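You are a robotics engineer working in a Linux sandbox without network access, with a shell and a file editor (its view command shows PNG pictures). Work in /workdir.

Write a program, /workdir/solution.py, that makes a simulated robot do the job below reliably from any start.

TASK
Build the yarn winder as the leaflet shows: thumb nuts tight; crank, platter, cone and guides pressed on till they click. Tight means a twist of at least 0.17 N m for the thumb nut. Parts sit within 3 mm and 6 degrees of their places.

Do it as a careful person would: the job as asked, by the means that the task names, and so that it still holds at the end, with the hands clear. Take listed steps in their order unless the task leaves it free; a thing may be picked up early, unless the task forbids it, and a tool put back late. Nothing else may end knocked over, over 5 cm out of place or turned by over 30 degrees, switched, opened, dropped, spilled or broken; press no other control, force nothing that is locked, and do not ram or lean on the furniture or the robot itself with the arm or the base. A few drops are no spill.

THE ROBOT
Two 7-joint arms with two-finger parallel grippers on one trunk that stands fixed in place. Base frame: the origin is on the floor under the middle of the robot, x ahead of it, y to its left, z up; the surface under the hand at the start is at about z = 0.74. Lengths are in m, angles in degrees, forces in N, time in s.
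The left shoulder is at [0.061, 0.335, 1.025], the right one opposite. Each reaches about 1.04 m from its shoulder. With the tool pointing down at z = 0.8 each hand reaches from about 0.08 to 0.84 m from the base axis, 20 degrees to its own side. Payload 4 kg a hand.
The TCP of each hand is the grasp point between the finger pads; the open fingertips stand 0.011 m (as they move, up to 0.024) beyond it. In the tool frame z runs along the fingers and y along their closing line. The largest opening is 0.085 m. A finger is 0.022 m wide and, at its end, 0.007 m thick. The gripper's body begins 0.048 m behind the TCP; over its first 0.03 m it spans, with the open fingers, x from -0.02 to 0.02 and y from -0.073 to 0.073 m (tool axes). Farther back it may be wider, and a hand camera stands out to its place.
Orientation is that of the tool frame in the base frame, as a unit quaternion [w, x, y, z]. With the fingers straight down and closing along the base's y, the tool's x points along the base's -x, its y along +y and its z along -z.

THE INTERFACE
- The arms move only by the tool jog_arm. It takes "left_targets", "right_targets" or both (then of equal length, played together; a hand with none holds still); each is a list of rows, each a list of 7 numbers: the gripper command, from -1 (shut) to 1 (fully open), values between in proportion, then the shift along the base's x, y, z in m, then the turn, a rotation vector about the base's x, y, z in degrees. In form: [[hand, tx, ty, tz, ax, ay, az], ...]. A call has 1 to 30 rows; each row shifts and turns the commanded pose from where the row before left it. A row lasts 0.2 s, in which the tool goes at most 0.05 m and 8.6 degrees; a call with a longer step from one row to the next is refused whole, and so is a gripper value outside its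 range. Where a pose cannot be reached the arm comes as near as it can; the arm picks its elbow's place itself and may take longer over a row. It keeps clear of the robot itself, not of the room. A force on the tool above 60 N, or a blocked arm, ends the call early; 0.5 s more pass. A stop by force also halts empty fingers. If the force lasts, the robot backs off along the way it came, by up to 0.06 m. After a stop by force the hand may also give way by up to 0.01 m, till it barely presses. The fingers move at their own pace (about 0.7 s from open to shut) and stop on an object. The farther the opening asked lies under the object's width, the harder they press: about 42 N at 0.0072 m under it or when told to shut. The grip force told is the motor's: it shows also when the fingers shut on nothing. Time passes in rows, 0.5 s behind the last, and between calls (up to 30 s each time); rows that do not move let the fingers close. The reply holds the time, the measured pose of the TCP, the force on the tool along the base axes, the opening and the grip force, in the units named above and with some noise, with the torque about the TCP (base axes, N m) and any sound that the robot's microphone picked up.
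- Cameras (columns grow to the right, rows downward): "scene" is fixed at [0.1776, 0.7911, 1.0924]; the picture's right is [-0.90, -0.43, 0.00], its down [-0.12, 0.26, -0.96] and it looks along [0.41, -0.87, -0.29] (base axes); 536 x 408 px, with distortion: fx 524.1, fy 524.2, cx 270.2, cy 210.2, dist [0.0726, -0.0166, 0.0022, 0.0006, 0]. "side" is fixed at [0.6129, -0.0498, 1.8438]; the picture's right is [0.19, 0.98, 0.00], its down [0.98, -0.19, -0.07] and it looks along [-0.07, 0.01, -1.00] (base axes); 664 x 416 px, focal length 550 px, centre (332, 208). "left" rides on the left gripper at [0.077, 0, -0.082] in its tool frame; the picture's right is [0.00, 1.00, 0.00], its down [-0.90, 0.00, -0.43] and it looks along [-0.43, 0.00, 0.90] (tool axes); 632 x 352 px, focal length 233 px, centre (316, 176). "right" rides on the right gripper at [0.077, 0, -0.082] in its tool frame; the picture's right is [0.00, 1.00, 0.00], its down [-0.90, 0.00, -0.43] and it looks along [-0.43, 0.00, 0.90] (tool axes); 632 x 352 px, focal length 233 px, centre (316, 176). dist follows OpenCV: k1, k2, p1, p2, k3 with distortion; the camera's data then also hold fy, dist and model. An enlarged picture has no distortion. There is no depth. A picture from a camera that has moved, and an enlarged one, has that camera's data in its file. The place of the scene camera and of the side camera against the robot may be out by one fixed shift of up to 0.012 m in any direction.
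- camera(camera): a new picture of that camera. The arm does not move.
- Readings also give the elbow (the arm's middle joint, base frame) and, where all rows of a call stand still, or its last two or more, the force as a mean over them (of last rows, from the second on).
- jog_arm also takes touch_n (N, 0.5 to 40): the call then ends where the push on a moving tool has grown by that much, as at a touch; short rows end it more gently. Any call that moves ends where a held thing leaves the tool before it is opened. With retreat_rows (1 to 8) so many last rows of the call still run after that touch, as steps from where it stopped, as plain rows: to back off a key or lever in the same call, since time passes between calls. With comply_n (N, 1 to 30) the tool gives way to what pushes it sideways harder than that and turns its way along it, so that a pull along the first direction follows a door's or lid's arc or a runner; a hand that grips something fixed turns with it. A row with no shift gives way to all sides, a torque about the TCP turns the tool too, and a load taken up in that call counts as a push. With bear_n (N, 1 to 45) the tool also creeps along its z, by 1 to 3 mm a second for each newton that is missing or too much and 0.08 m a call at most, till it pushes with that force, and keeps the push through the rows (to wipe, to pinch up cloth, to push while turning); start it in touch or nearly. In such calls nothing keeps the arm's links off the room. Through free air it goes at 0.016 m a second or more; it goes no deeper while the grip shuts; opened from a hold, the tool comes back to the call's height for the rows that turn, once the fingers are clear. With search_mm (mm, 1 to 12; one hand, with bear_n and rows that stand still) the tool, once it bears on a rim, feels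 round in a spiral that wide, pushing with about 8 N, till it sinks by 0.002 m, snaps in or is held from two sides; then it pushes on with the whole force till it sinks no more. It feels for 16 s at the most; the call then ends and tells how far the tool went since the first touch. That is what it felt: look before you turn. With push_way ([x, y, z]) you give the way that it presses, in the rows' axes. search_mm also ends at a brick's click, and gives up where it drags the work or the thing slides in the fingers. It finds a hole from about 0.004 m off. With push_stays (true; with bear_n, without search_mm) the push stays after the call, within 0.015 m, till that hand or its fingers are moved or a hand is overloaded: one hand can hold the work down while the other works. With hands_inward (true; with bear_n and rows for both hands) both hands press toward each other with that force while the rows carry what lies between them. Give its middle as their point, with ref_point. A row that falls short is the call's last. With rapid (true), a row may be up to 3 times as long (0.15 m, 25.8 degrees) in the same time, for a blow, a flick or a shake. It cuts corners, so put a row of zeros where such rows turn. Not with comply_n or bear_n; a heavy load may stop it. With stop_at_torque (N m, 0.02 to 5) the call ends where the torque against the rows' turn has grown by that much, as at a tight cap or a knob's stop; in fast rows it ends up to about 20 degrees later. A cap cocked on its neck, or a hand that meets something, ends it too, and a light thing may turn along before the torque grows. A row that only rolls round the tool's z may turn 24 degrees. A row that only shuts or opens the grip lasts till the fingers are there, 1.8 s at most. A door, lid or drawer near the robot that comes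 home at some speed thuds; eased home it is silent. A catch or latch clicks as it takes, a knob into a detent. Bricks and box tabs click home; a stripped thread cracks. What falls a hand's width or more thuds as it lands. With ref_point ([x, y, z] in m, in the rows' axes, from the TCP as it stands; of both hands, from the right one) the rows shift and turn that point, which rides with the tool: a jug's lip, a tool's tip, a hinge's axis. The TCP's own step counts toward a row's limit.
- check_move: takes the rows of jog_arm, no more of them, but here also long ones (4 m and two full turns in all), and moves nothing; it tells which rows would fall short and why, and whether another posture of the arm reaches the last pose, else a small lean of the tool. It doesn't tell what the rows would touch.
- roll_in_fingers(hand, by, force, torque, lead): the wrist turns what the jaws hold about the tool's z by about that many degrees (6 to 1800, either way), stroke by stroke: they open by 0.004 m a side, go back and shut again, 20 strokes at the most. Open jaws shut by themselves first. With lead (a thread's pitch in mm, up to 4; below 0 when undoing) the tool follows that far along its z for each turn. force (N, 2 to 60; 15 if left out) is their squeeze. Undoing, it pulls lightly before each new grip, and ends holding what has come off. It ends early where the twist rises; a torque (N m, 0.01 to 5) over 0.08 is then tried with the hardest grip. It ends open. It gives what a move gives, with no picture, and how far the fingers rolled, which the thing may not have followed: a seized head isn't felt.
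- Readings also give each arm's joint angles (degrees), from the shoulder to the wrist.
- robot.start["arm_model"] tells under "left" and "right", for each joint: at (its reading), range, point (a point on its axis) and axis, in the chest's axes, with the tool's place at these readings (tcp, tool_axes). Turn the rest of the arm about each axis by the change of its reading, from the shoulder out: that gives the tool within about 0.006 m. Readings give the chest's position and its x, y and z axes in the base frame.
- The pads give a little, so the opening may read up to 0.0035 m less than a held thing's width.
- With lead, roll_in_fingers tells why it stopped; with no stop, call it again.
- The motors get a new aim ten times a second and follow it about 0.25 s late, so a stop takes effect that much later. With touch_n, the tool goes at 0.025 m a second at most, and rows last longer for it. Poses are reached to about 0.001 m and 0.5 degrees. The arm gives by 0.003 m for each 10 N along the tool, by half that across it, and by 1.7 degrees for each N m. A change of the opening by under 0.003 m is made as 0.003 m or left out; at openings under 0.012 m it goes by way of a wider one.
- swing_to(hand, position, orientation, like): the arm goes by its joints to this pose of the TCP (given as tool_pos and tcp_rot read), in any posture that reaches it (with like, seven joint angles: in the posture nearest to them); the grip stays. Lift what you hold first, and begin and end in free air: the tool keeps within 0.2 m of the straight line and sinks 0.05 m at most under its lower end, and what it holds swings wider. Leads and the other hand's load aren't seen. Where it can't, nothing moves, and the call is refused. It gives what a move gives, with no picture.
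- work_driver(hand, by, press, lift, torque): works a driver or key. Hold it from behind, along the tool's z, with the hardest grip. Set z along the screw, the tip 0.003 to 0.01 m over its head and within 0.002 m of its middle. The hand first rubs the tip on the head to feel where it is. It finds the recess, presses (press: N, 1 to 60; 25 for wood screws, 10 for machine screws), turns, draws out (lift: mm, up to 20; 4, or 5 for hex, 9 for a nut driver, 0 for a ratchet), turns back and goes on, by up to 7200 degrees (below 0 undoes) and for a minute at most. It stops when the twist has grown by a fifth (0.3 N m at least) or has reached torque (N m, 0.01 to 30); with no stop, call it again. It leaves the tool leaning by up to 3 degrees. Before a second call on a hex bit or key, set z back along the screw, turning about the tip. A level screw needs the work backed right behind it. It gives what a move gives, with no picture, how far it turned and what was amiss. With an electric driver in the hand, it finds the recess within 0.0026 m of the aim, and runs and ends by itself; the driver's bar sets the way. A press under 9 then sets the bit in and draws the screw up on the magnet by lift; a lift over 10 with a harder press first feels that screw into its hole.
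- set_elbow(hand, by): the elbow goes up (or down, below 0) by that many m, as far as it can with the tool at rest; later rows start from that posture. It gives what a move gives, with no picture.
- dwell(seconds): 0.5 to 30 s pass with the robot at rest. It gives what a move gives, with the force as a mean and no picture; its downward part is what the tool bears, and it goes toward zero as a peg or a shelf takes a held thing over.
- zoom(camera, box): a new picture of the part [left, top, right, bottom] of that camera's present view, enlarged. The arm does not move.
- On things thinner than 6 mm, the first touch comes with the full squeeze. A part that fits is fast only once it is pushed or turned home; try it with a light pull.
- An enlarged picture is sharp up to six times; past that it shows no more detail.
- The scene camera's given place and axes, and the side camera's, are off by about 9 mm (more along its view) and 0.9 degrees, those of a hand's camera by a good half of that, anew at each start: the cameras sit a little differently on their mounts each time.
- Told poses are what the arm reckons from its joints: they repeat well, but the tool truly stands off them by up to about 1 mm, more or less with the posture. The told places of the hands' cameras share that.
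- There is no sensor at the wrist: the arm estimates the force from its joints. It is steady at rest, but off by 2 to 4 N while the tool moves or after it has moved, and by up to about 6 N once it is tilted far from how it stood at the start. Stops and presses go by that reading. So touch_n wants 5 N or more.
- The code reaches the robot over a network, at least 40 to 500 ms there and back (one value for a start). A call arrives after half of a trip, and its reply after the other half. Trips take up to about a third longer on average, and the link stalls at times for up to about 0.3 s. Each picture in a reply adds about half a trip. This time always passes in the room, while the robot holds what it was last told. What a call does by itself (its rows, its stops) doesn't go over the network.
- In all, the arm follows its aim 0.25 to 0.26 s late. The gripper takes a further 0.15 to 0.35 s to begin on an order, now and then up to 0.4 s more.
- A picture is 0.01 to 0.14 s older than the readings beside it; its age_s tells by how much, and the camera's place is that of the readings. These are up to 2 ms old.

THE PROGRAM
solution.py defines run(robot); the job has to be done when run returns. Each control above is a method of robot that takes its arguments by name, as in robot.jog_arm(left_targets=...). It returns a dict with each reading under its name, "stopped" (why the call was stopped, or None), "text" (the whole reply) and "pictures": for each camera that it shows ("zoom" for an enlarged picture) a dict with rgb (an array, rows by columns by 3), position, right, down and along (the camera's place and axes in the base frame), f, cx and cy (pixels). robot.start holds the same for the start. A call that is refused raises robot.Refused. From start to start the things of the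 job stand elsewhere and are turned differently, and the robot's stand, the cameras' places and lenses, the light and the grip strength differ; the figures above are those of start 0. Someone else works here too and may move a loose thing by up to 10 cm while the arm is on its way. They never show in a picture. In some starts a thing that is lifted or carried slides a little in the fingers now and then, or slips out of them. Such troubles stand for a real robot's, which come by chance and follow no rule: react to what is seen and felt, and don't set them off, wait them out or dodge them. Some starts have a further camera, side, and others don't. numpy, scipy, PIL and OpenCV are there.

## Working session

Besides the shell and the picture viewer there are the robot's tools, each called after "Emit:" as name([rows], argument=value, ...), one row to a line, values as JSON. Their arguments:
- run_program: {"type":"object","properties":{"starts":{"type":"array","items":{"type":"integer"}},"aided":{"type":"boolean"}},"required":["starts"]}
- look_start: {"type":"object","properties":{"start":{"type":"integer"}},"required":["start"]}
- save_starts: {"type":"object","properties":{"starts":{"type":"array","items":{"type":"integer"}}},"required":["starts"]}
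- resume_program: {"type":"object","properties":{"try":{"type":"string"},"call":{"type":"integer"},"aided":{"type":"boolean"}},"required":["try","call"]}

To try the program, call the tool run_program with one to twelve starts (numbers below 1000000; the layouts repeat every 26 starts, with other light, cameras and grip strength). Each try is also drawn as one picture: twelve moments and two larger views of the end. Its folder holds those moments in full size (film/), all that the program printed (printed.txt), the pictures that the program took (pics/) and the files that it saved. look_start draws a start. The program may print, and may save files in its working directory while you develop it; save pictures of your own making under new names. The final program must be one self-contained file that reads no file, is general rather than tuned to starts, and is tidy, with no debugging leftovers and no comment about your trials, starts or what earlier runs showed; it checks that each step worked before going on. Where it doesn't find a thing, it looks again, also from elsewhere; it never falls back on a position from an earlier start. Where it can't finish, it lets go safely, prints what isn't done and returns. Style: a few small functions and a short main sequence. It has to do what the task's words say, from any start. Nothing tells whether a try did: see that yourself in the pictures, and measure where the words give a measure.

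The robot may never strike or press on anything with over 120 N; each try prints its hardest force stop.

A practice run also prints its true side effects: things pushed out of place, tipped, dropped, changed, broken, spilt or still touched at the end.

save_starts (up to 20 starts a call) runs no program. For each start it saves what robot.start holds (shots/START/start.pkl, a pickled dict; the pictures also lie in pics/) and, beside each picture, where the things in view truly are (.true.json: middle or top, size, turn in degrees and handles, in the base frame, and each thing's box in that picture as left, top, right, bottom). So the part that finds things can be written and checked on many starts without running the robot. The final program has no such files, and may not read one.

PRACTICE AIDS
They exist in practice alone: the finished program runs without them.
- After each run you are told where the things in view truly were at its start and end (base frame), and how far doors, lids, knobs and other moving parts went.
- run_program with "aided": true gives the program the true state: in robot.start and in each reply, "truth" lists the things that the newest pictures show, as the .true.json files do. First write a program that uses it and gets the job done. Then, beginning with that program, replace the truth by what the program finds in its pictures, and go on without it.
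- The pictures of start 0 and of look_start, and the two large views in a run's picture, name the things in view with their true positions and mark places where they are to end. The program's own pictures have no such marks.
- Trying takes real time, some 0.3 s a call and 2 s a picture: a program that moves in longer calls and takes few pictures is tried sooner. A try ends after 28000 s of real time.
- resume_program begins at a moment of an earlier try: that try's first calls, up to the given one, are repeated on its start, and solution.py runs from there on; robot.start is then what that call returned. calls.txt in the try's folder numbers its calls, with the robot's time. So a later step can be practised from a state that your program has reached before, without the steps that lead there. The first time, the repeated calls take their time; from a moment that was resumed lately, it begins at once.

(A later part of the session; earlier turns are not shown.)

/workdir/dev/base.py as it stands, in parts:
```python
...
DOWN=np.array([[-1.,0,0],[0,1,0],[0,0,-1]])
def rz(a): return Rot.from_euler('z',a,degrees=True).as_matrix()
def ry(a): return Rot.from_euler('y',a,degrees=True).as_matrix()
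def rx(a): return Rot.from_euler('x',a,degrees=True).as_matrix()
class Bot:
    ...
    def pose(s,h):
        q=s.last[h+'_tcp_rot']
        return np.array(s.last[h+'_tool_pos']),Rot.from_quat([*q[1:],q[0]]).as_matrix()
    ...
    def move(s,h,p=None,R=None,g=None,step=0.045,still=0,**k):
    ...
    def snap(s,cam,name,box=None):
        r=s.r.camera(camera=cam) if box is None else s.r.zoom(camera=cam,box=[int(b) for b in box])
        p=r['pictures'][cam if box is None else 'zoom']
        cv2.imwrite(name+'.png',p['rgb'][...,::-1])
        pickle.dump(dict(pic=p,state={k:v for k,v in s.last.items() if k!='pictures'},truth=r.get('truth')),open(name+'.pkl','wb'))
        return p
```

View /tmp/a.png

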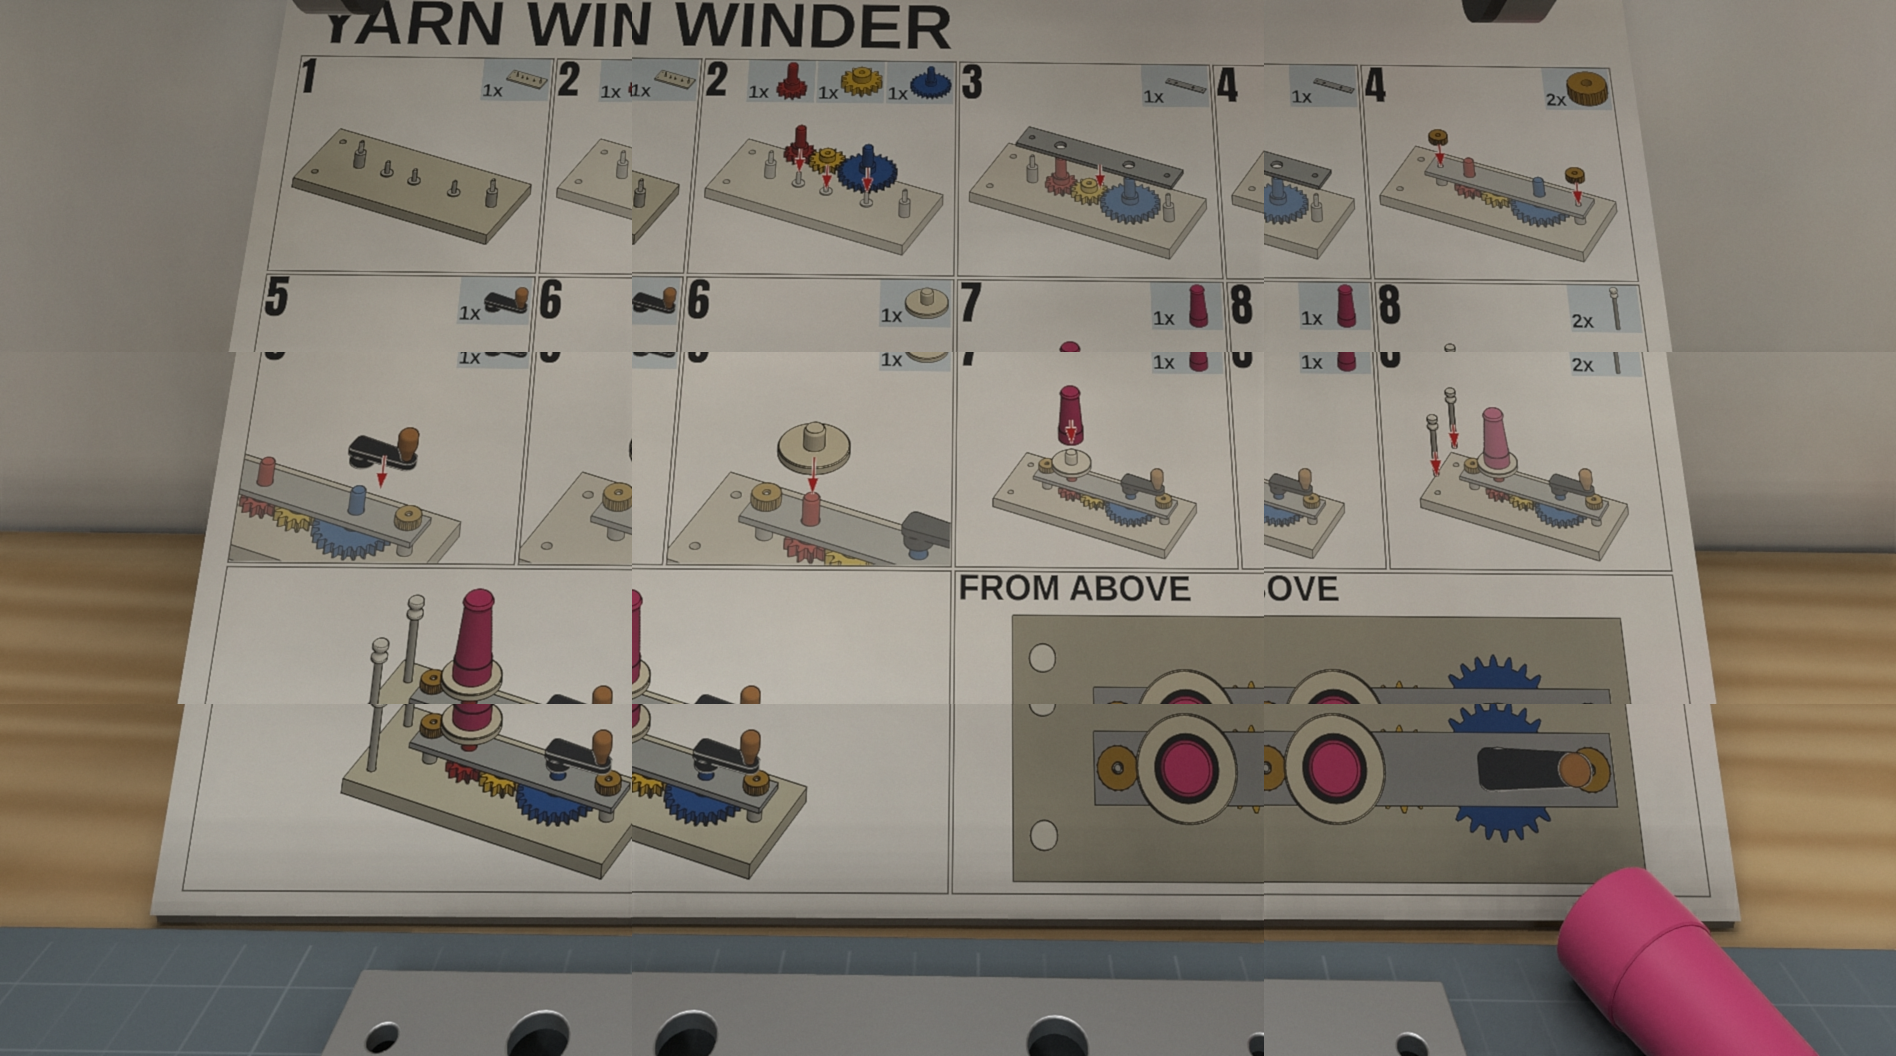

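View /tmp/b.png

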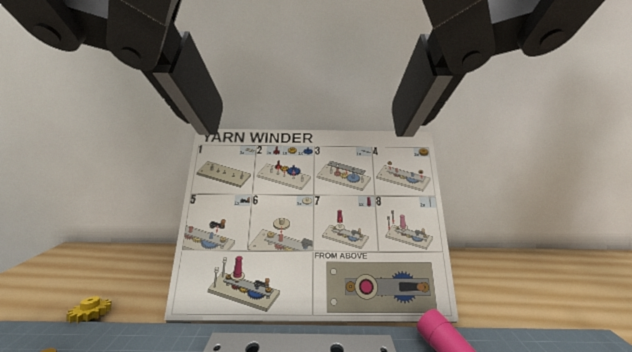

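```bash
cd /workdir/runs/003_start0; python3 -c "
import cv2,numpy as np
a=np.hstack([cv2.imread('base.png'),cv2.imread('basez.png'),cv2.imread('basez.png')*0])
b=np.hstack([cv2.imread(f'sc{i}.png') for i in (1,2,3)])
W=max(a.shape[1],b.shape[1])
cv2.imwrite('/tmp/a.png',np.vstack([np.pad(x,((0,0),(0,W-x.shape[1]),(0,0))) for x in (a,b)]))
"
```

```text
(no output)
```

View /tmp/a.png

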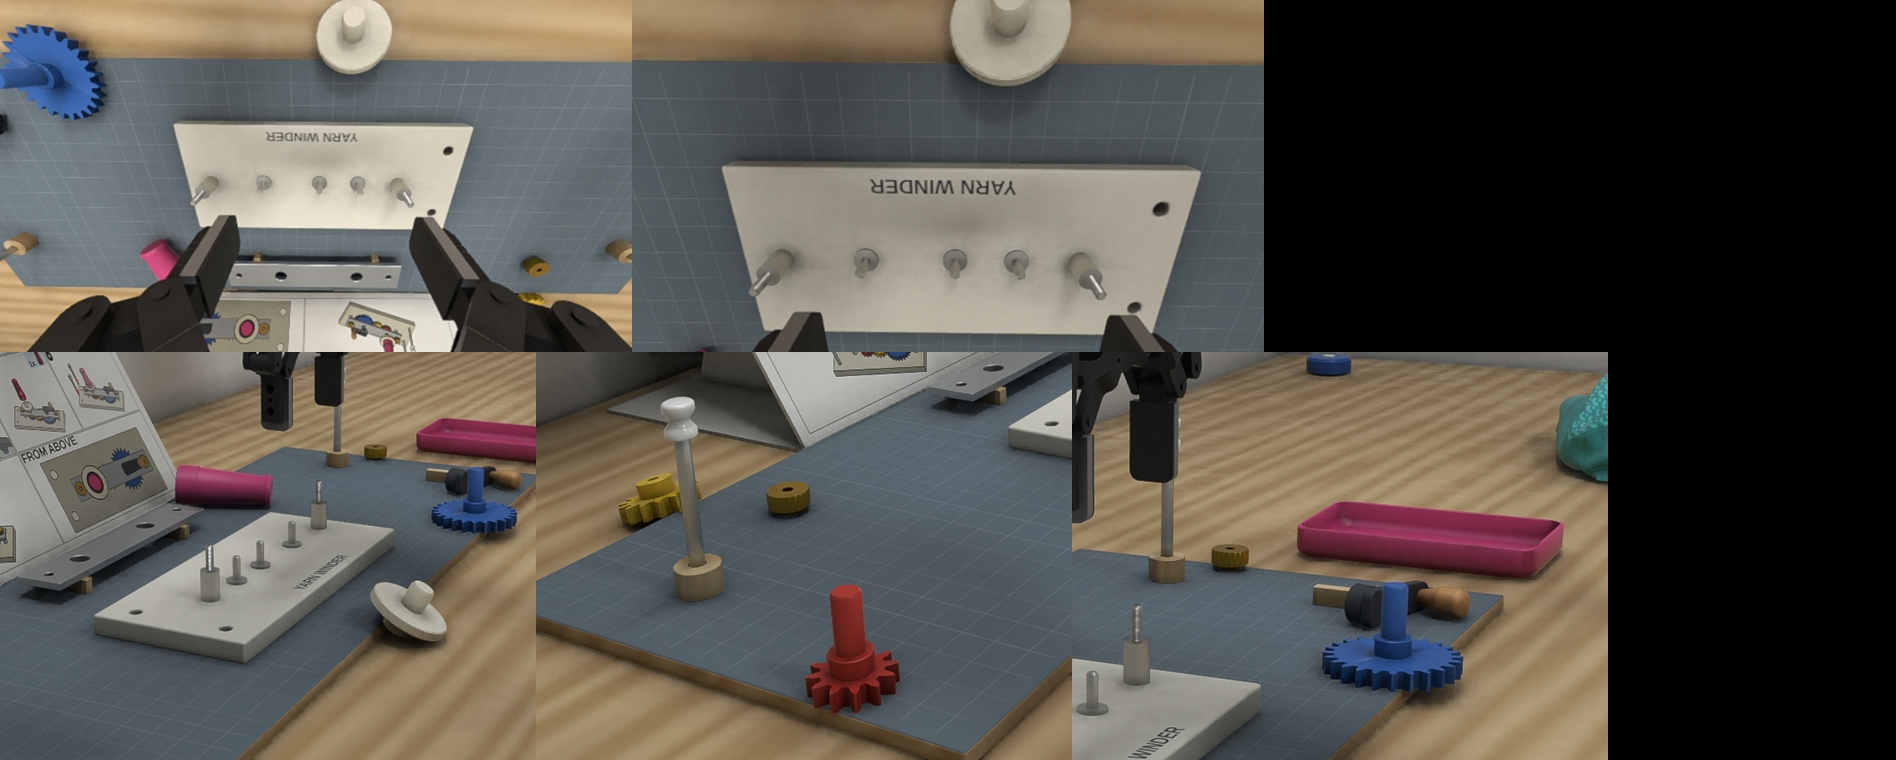

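View /workdir/runs/003_start0/film.png

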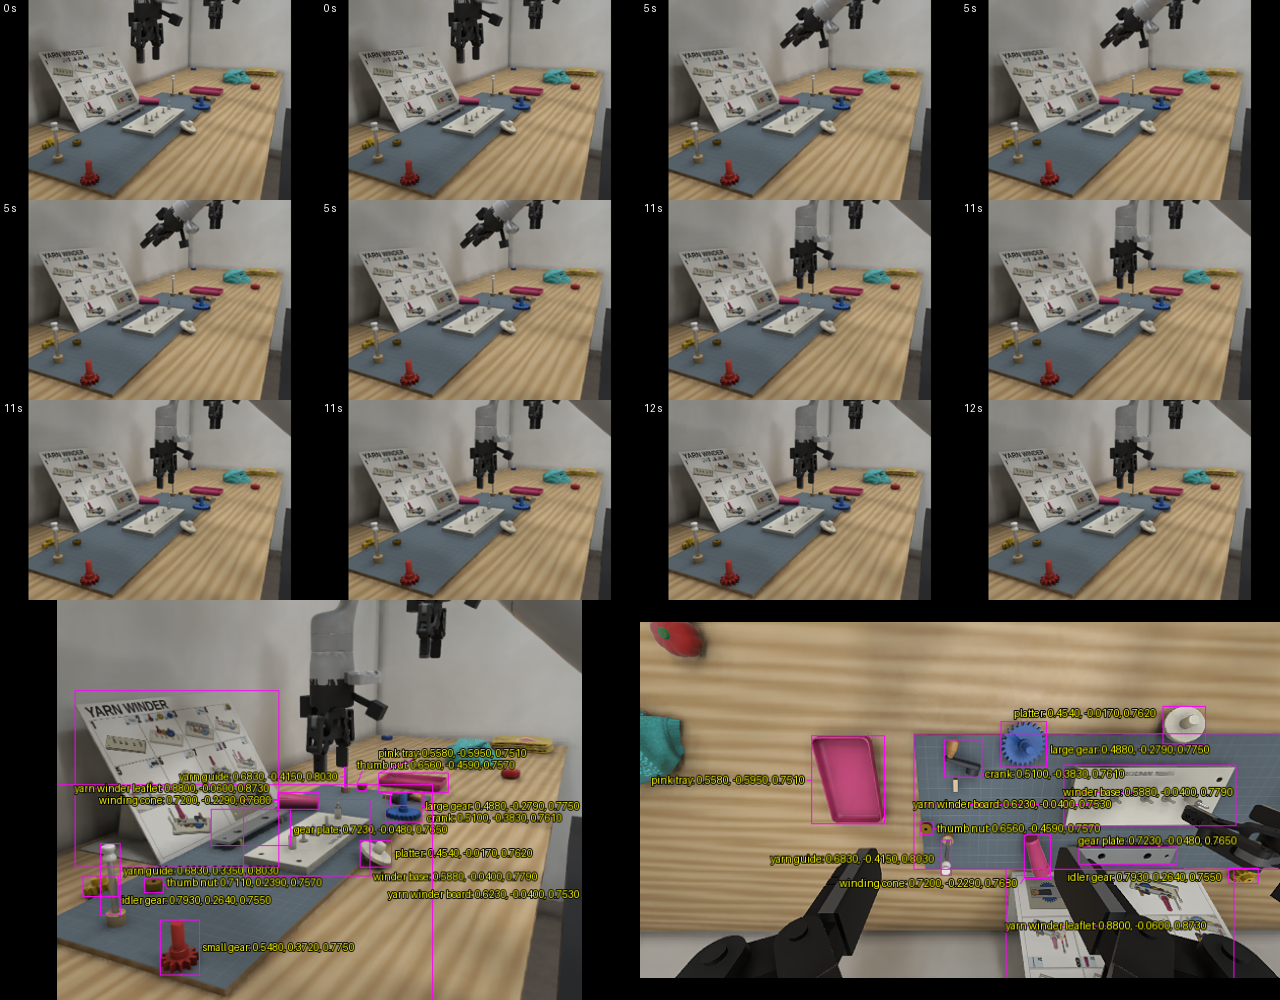

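```bash
cd /workdir; cat >> dev/base.py <<'E'
CAM=np.array([0.077,0,-0.082]); ALONG=np.array([-0.43,0,0.903])
def look(b,h,P,R,dist,name,half=None,via=True):
    p=np.array(P)-R@(CAM+ALONG*dist)
    p0,_=b.pose(h)
    if via:
        top=max(p0[2],p[2],0.90)
        b.move(h,[p0[0],p0[1],top]); b.move(h,[p[0],p[1],top],R)
    r=b.move(h,p,R,still=2)
    print(name,np.round(b.pose(h)[0]-p,4),r[h+'_joint angles'])
    if half is None: return b.snap(h,name)
    w=half/dist*233
    return b.snap(h,name,[316-w*1.79,176-w,316+w*1.79,176+w])
def truth(r,name):
    t=r['truth']
    return [x for x in t if x['name']==name]
E
cat dev/base.py > solution.py; cat >> solution.py <<'E'
def run(robot):
    b=Bot(robot)
    print(type(robot.start['truth']), str(robot.start['truth'])[:300])
    B=np.array([0.588,-0.04,0.77])
    b.move('right',[0.45,-0.45,1.05])
    for h,s in (('left',1),('right',-1)):
        for i,(yaw,pitch,roll,d) in enumerate([(0,0,0,0.22),(0,0,0,0.30),(-60*s,0,0,0.28),(45*s,0,0,0.28),(0,20,0,0.24),(0,-25,0,0.24),(0,0,-25*s,0.26),(-90*s,0,0,0.28),(-135*s,0,0,0.28)]):
            look(b,h,B,rz(yaw)@ry(pitch)@rx(roll)@DOWN,d,f'cal_{h}{i}',via=False)
        b.move(h,None,rz(-45*s)@DOWN)
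        if h=='left':
            for n,P in (('pinsA',[0.588,0.01,0.785]),('pinsB',[0.588,-0.10,0.785]),('holes',[0.588,0.08,0.766]),('plateA',[0.723,0.01,0.768]),('plateB',[0.723,-0.10,0.768])):
                look(b,h,P,ry(15)@DOWN if n[1]!='i' else DOWN,0.19,n+'0',0.05 if n!='holes' else 0.06)
                if n[1]=='i': look(b,h,P,ry(-35)@DOWN,0.19,n+'1',0.04)
            parts=(('small',[0.548,0.372,0.775]),('idler',[0.793,0.264,0.755]),('nut',[0.711,0.239,0.757]),('platter',[0.454,-0.017,0.762]),('guide',[0.683,0.335,0.80]))
        else:
            parts=(('large',[0.488,-0.279,0.775]),('crank',[0.51,-0.383,0.761]),('cone',[0.72,-0.229,0.768]))
        for n,P in parts:
            hf={'nut':0.022,'guide':0.065,'cone':0.06,'crank':0.05,'large':0.05}.get(n,0.038)
            d=0.22 if n=='guide' else 0.18
            look(b,h,P,ry(20)@DOWN,d,n+'0',hf)
            look(b,h,P,ry(-35)@DOWN,d,n+'1',hf)
            look(b,h,P,rz(-70*s)@ry(-10)@DOWN,d+0.02,n+'2',hf)
        b.move(h,b.pose(h)[0]+[0,0,0.1]); b.move(h,[0.45,0.45*s,1.05],DOWN)
E
```

```text
(no output)
```

Emit:
run_program(starts=[0], aided=true)

```text
start 0: the program ran to its end; ended at 251 s after 167 calls; force stops 0; side effects: none; picture: runs/004_start0/film.png
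truly, at the start (base frame, m): large gear middle [0.488, -0.279, 0.775], turned 167.0 degrees; idler gear middle [0.793, 0.264, 0.755], turned 179.0 degrees; small gear middle [0.548, 0.372, 0.775], turned 164.0 degrees; gear plate middle [0.723, -0.048, 0.765], turned -90.0 degrees; thumb nut middle [0.711, 0.239, 0.757], turned -179.0 degrees; yarn guide middle [0.683, 0.335, 0.803], turned -90.0 degrees; thumb nut middle [0.656, -0.459, 0.757], turned 46.0 degrees; yarn guide middle [0.683, -0.415, 0.803], turned -90.0 degrees; crank middle [0.51, -0.383, 0.761], turned -105.0 degrees; platter middle [0.454, -0.017, 0.762], turned 41.0 degrees; winding cone middle [0.72, -0.229, 0.768], turned -159.0 degrees; winder base middle [0.588, -0.04, 0.779], turned -90.0 degrees; yarn winder board middle [0.623, -0.04, 0.753], turned -90.0 degrees; pink tray middle [0.558, -0.595, 0.751], turned 0.0 degrees; yarn winder leaflet middle [0.88, -0.06, 0.873], turned -89.0 degrees
truly, at the end (base frame, m): large gear middle [0.488, -0.279, 0.775], turned 167.0 degrees; idler gear middle [0.793, 0.264, 0.755], turned 179.0 degrees; small gear middle [0.548, 0.372, 0.775], turned 164.0 degrees; gear plate middle [0.723, -0.048, 0.765], turned -90.0 degrees; thumb nut middle [0.672, 0.281, 0.757], turned -179.0 degrees; yarn guide middle [0.683, 0.335, 0.803], turned -90.0 degrees; thumb nut middle [0.656, -0.459, 0.757], turned 46.0 degrees; yarn guide middle [0.683, -0.415, 0.803], turned -90.0 degrees; crank middle [0.51, -0.383, 0.761], turned -105.0 degrees; platter middle [0.454, -0.017, 0.762], turned 41.0 degrees; winding cone middle [0.717, -0.221, 0.767], turned 117.0 degrees; pink tray middle [0.558, -0.595, 0.751], turned 0.0 degrees
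 137.4, 116.5, 57.4, 85.5]
small2 [-0.      0.0003 -0.    ] [-7.9, 33.6, 9.7, 96.2, 160.4, -51.6, 98.3]
idler0 [-0.1019  0.0471  0.0682] [2.5, 74.4, 36.6, 2.7, 143.9, -113.6, 24.8]
idler1 [-0.0009  0.0001 -0.0006] [25.4, 49.7, 30.4, 93.0, 106.8, -16.9, 55.5]
idler2 [ 0.0002 -0.0002  0.0002] [5.7, 69.2, 32.8, 27.0, 139.7, -85.5, 79.0]
nut0 [0.0322 0.0371 0.0622] [3.1, 74.6, 37.9, 2.0, 137.9, -104.0, 49.2]
nut1 [ 0.0001 -0.0012 -0.0001] [10.3, 40.6, -2.6, 107.7, 107.0, 9.0, 63.8]
nut2 [-0.      0.0002  0.0001] [14.3, 54.6, 30.2, 61.0, 143.3, -69.7, 87.2]
platter0 [ 0.0002  0.0004 -0.0003] [50.9, 60.1, 43.4, 61.3, 136.8, -91.3, -10.3]
platter1 [ 0.0003 -0.0002  0.0705] [103.3, 37.6, 58.4, 116.1, 172.5, -20.9, -50.6]
platter2 [ 0.0004  0.0004 -0.0008] [43.6, 32.9, 10.5, 101.2, 162.1, -39.2, 47.7]
guide0 [-0.0284 -0.0342  0.0002] [4.6, 71.3, 30.0, 9.3, 151.6, -117.6, 7.8]
guide1 [0.0002 0.0008 0.0001] [-9.5, 27.5, -11.2, 118.8, 99.0, 4.4, 83.3]
guide2 [ 0.0004 -0.0001  0.0002] [1.4, 45.9, 24.9, 62.5, 151.2, -75.8, 94.0]
cal_right0 [0.0003 0.0004 0.0003] [59.1, 60.5, 72.2, 69.7, -56.3, 85.5, -175.4]
cal_right1 [ 0.0005 -0.0001  0.0002] [64.1, 55.6, 80.1, 70.8, -54.5, 92.9, -175.4]
cal_right2 [-0.0003 -0.0003  0.0001] [55.9, 51.8, 67.0, 70.3, -46.5, 85.6, -115.4]
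cal_right3 [ 0.0021 -0.0257 -0.0009] [59.5, 77.4, 114.6, 66.6, -87.2, 117.2, -175.5]
cal_right4 [-0.0467  0.003   0.0322] [58.1, 77.1, 113.3, 65.0, -87.5, 117.7, -175.4]
cal_right5 [ 0.0001 -0.0003 -0.0001] [84.4, 86.6, 115.5, 107.2, -88.7, 90.6, -156.2]
cal_right6 [0.0001 0.0001 0.0003] [51.1, 62.2, 86.2, 91.0, -82.1, 101.5, -143.1]
cal_right7 [-0.0002  0.0005  0.0001] [55.1, 60.6, 82.2, 65.6, -60.2, 95.9, -80.2]
cal_right8 [ 0.0001 -0.     -0.0001] [49.6, 59.8, 73.5, 56.0, -56.3, 94.5, -42.0]
large0 [ 0.0001 -0.0001  0.0001] [38.0, 65.7, 75.6, 79.2, -51.4, 98.3, -144.0]
large1 [0.0014 0.     0.0301] [-38.5, 52.0, -85.6, 145.2, -73.7, -68.6, -116.6]
large2 [ 0.0003 -0.0004  0.0007] [-48.6, 66.8, -93.0, 109.1, -114.4, -75.4, 10.0]
crank0 [-0.0008 -0.0004  0.0004] [-32.2, 67.3, -66.7, 71.6, -129.8, -94.5, -30.2]
crank1 [ 0.      0.0006 -0.0005] [-58.5, 55.9, -71.4, 144.8, -53.2, -53.7, -105.6]
crank2 [-0.0002  0.0001  0.0009] [-58.9, 68.2, -88.9, 102.5, -115.5, -75.5, 28.6]
cone0 [-0.0525 -0.0387  0.0551] [4.8, 76.7, -61.6, 2.4, -120.2, -116.4, 7.6]
cone1 [0.0002 0.     0.0002] [-16.9, 51.2, -48.0, 104.6, -79.3, -38.9, -94.3]
cone2 [ 0.0008 -0.0005  0.0003] [-20.5, 72.6, -78.9, 55.6, -116.3, -82.6, 36.4]
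```

```bash
cd /workdir; cat > dev/mont.py <<'E'
import sys,cv2,numpy as np,os
# usage: mont.py cols scale files...
cols=int(sys.argv[1]); sc=float(sys.argv[2]); fs=sys.argv[3:]
ims=[]
for f in fs:
    im=cv2.imread(f if f.endswith(('.png','.jpg')) else f+'.png')
    im=cv2.resize(im,None,fx=sc,fy=sc,interpolation=cv2.INTER_AREA if sc<1 else cv2.INTER_CUBIC)
    cv2.putText(im,os.path.basename(f).replace('.png','')[:28],(3,14),0,0.5,(0,255,0),1)
    ims.append(im)
H=max(i.shape[0] for i in ims);W=max(i.shape[1] for i in ims)
ims=[np.pad(i,((0,H-i.shape[0]),(0,W-i.shape[1]),(0,0))) for i in ims]
while len(ims)%cols: ims.append(ims[0]*0)
cv2.imwrite('/tmp/a.png',np.vstack([np.hstack(ims[k:k+cols]) for k in range(0,len(ims),cols)]))
E
cd runs/004_start0; head -32 printed.txt | cut -c1-200; python3 ../../dev/mont.py 3 1 small{0,1,2} idler{0,1,2} platter{0,1,2} large{0,1,2}
```

```text
<class 'list'> [{'name': 'large gear', 'centre': [0.488, -0.279, 0.775], 'size': [0.077, 0.077, 0.05], 'yaw': 167.0, 'tilt': 0, 'foot_top_z': [0.75, 0.8]}, {'name': 'idler gear', 'centre': [0.793, 0.2
cal_left0 [ 0.      0.0008 -0.0005] [25.6, 54.2, -26.1, 54.6, 21.7, 75.3, 132.7]
cal_left1 [-0.0007 -0.0001  0.0002] [26.5, 47.1, -27.6, 55.5, 20.0, 81.5, 130.9]
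cal_left2 [0.0011 0.0002 0.0002] [9.2, 65.2, -81.0, 55.7, 64.5, 96.9, 175.5]
cal_left3 [-0.0002 -0.0008  0.0004] [21.5, 62.5, -64.5, 44.0, 53.2, 94.1, 74.4]
cal_left4 [-0.0168 -0.0089  0.0101] [30.0, 75.2, -68.5, 4.2, 57.2, 113.2, 128.8]
cal_left5 [-0.0004 -0.0004  0.0005] [12.8, 58.8, -71.9, 92.8, 83.7, 77.0, 78.0]
cal_left6 [ 0.0003  0.0002 -0.0005] [-15.2, 72.1, -92.1, 82.7, 63.1, 71.3, 112.5]
cal_left7 [-0.0112  0.0067 -0.0107] [6.5, 81.9, -116.6, 56.6, 90.2, 111.8, 175.2]
cal_left8 [-0.0417  0.0197 -0.0109] [6.4, 81.9, -116.6, 56.6, 90.2, 111.8, 175.2]
pinsA0 [ 0.0001 -0.0002 -0.0002] [6.3, 74.6, -88.5, 59.9, 75.7, 96.4, 113.4]
pinsA1 [-0.0004 -0.0001 -0.0003] [6.1, 67.0, -78.0, 105.7, 103.4, 85.2, 67.1]
pinsB0 [-0.0002 -0.0009 -0.0003] [24.3, 75.6, -83.5, 36.8, 76.2, 97.5, 119.0]
pinsB1 [ 0.0002 -0.0001  0.    ] [21.6, 68.6, -73.1, 87.1, 100.9, 85.3, 71.5]
holes0 [ 0.0002  0.0007 -0.0006] [5.3, 78.2, -84.3, 40.6, 67.4, 105.9, 132.3]
plateA0 [-0.0973  0.0509  0.0429] [22.1, 77.2, -77.7, 1.7, 70.9, 115.6, 154.0]
plateB0 [-0.0969  0.1577  0.0428] [22.5, 77.2, -77.6, 1.1, 70.9, 115.4, 154.1]
small0 [ 0.0003 -0.001   0.0003] [-27.8, 72.8, -75.4, 60.1, 58.2, 104.0, 149.8]
small1 [ 0.0002 -0.0006 -0.0008] [-57.4, 60.4, -78.9, 137.4, 116.5, 57.4, 85.5]
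small2 [-0.      0.0003 -0.    ] [-7.9, 33.6, 9.7, 96.2, 160.4, -51.6, 98.3]
idler0 [-0.1019  0.0471  0.0682] [2.5, 74.4, 36.6, 2.7, 143.9, -113.6, 24.8]
idler1 [-0.0009  0.0001 -0.0006] [25.4, 49.7, 30.4, 93.0, 106.8, -16.9, 55.5]
idler2 [ 0.0002 -0.0002  0.0002] [5.7, 69.2, 32.8, 27.0, 139.7, -85.5, 79.0]
nut0 [0.0322 0.0371 0.0622] [3.1, 74.6, 37.9, 2.0, 137.9, -104.0, 49.2]
nut1 [ 0.0001 -0.0012 -0.0001] [10.3, 40.6, -2.6, 107.7, 107.0, 9.0, 63.8]
nut2 [-0.      0.0002  0.0001] [14.3, 54.6, 30.2, 61.0, 143.3, -69.7, 87.2]
platter0 [ 0.0002  0.0004 -0.0003] [50.9, 60.1, 43.4, 61.3, 136.8, -91.3, -10.3]
platter1 [ 0.0003 -0.0002  0.0705] [103.3, 37.6, 58.4, 116.1, 172.5, -20.9, -50.6]
platter2 [ 0.0004  0.0004 -0.0008] [43.6, 32.9, 10.5, 101.2, 162.1, -39.2, 47.7]
guide0 [-0.0284 -0.0342  0.0002] [4.6, 71.3, 30.0, 9.3, 151.6, -117.6, 7.8]
guide1 [0.0002 0.0008 0.0001] [-9.5, 27.5, -11.2, 118.8, 99.0, 4.4, 83.3]
guide2 [ 0.0004 -0.0001  0.0002] [1.4, 45.9, 24.9, 62.5, 151.2, -75.8, 94.0]
```

View /tmp/a.png

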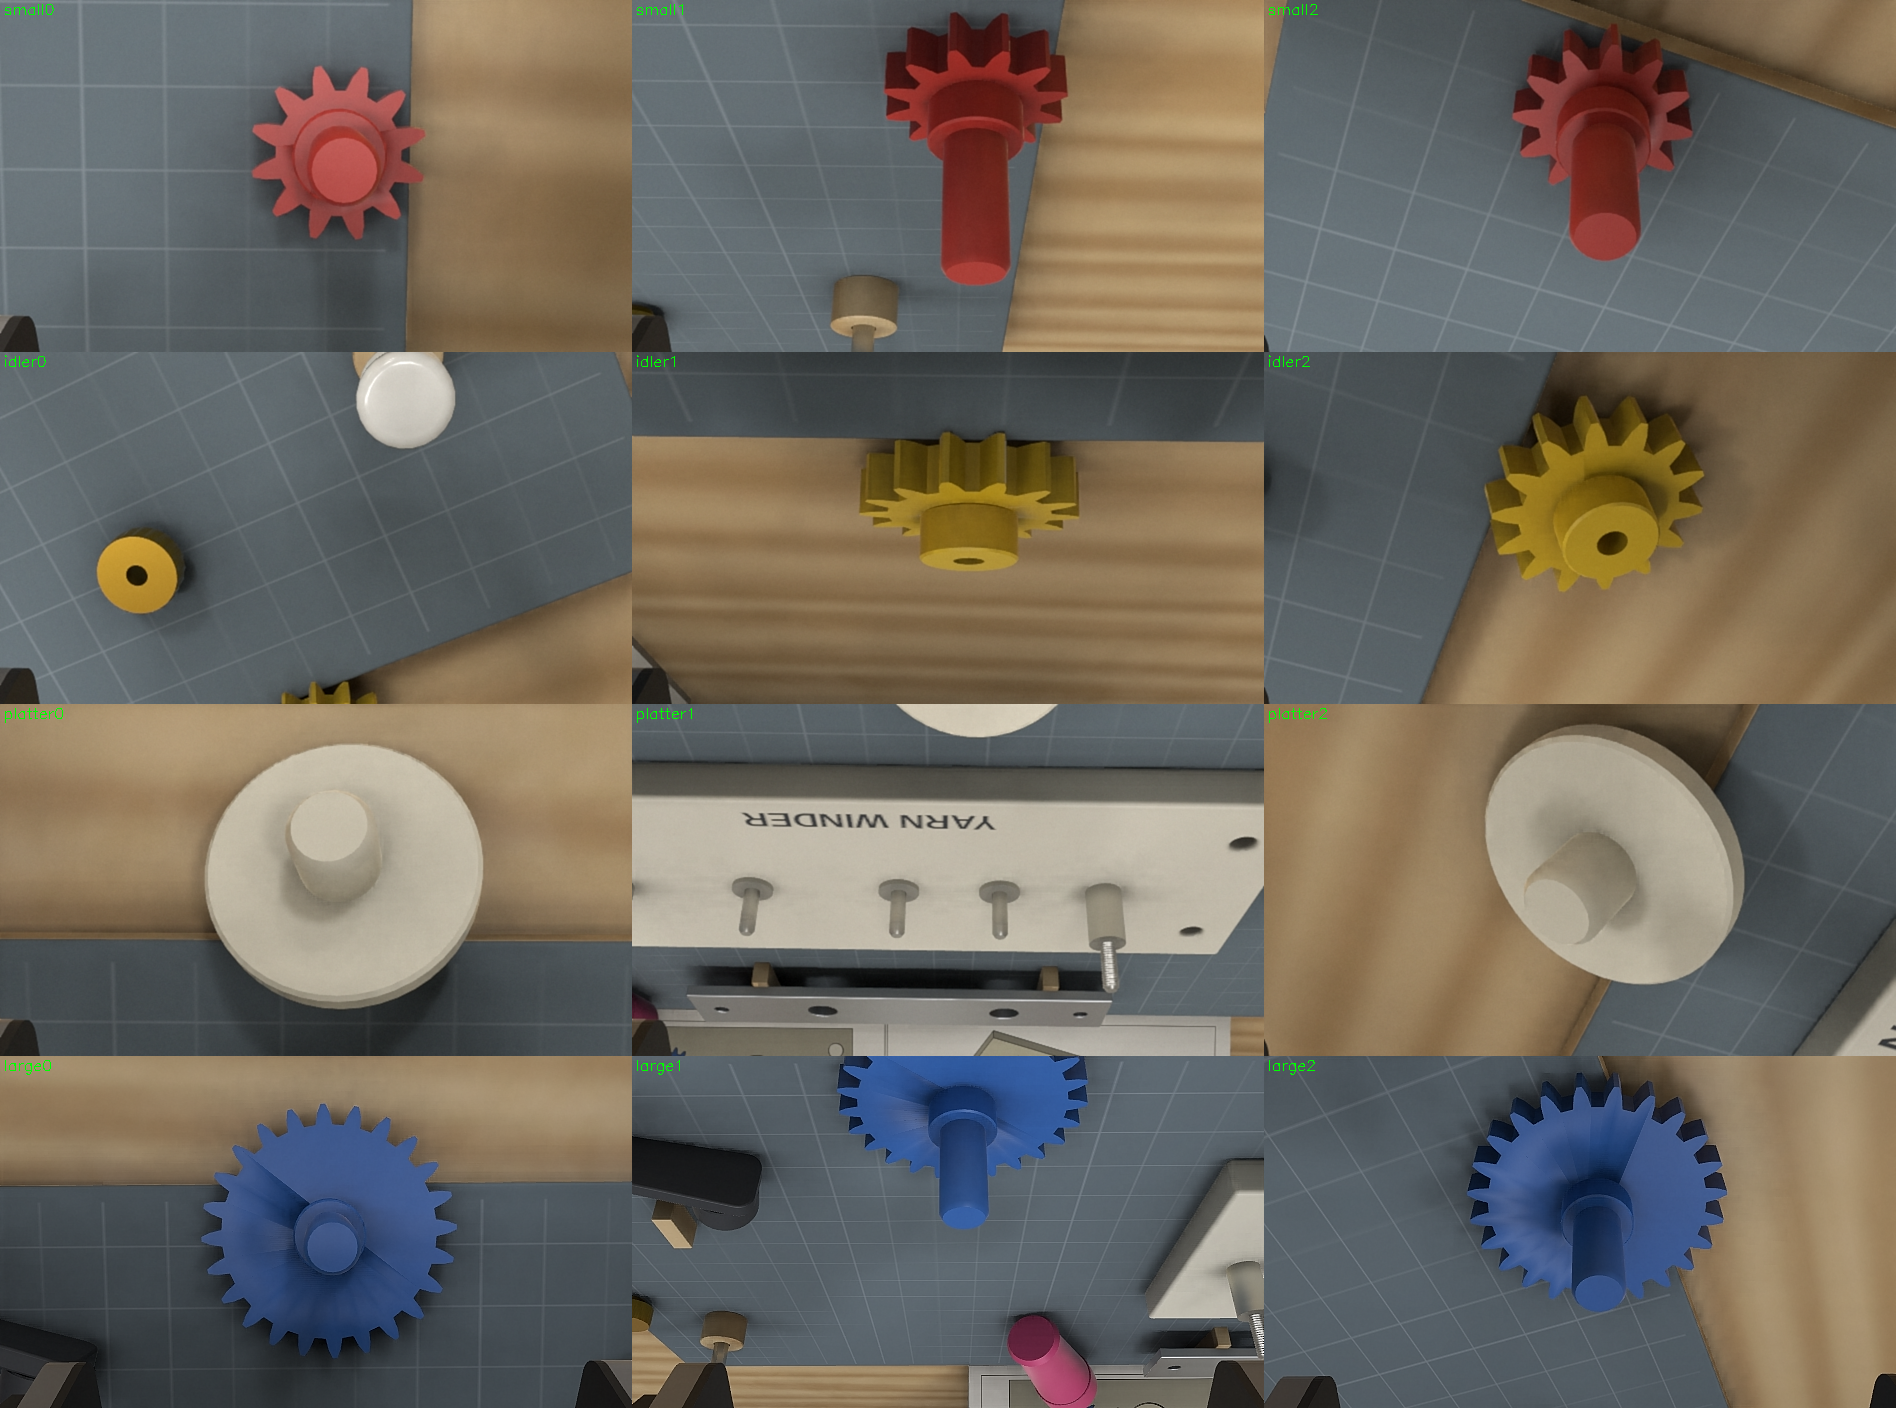

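```bash
cd /workdir/runs/004_start0; python3 ../../dev/mont.py 3 1 crank{0,1,2} cone{1,2} nut1 guide{1,2} nut2 pinsA1 pinsB1 holes0
```

```text
(no output)
```

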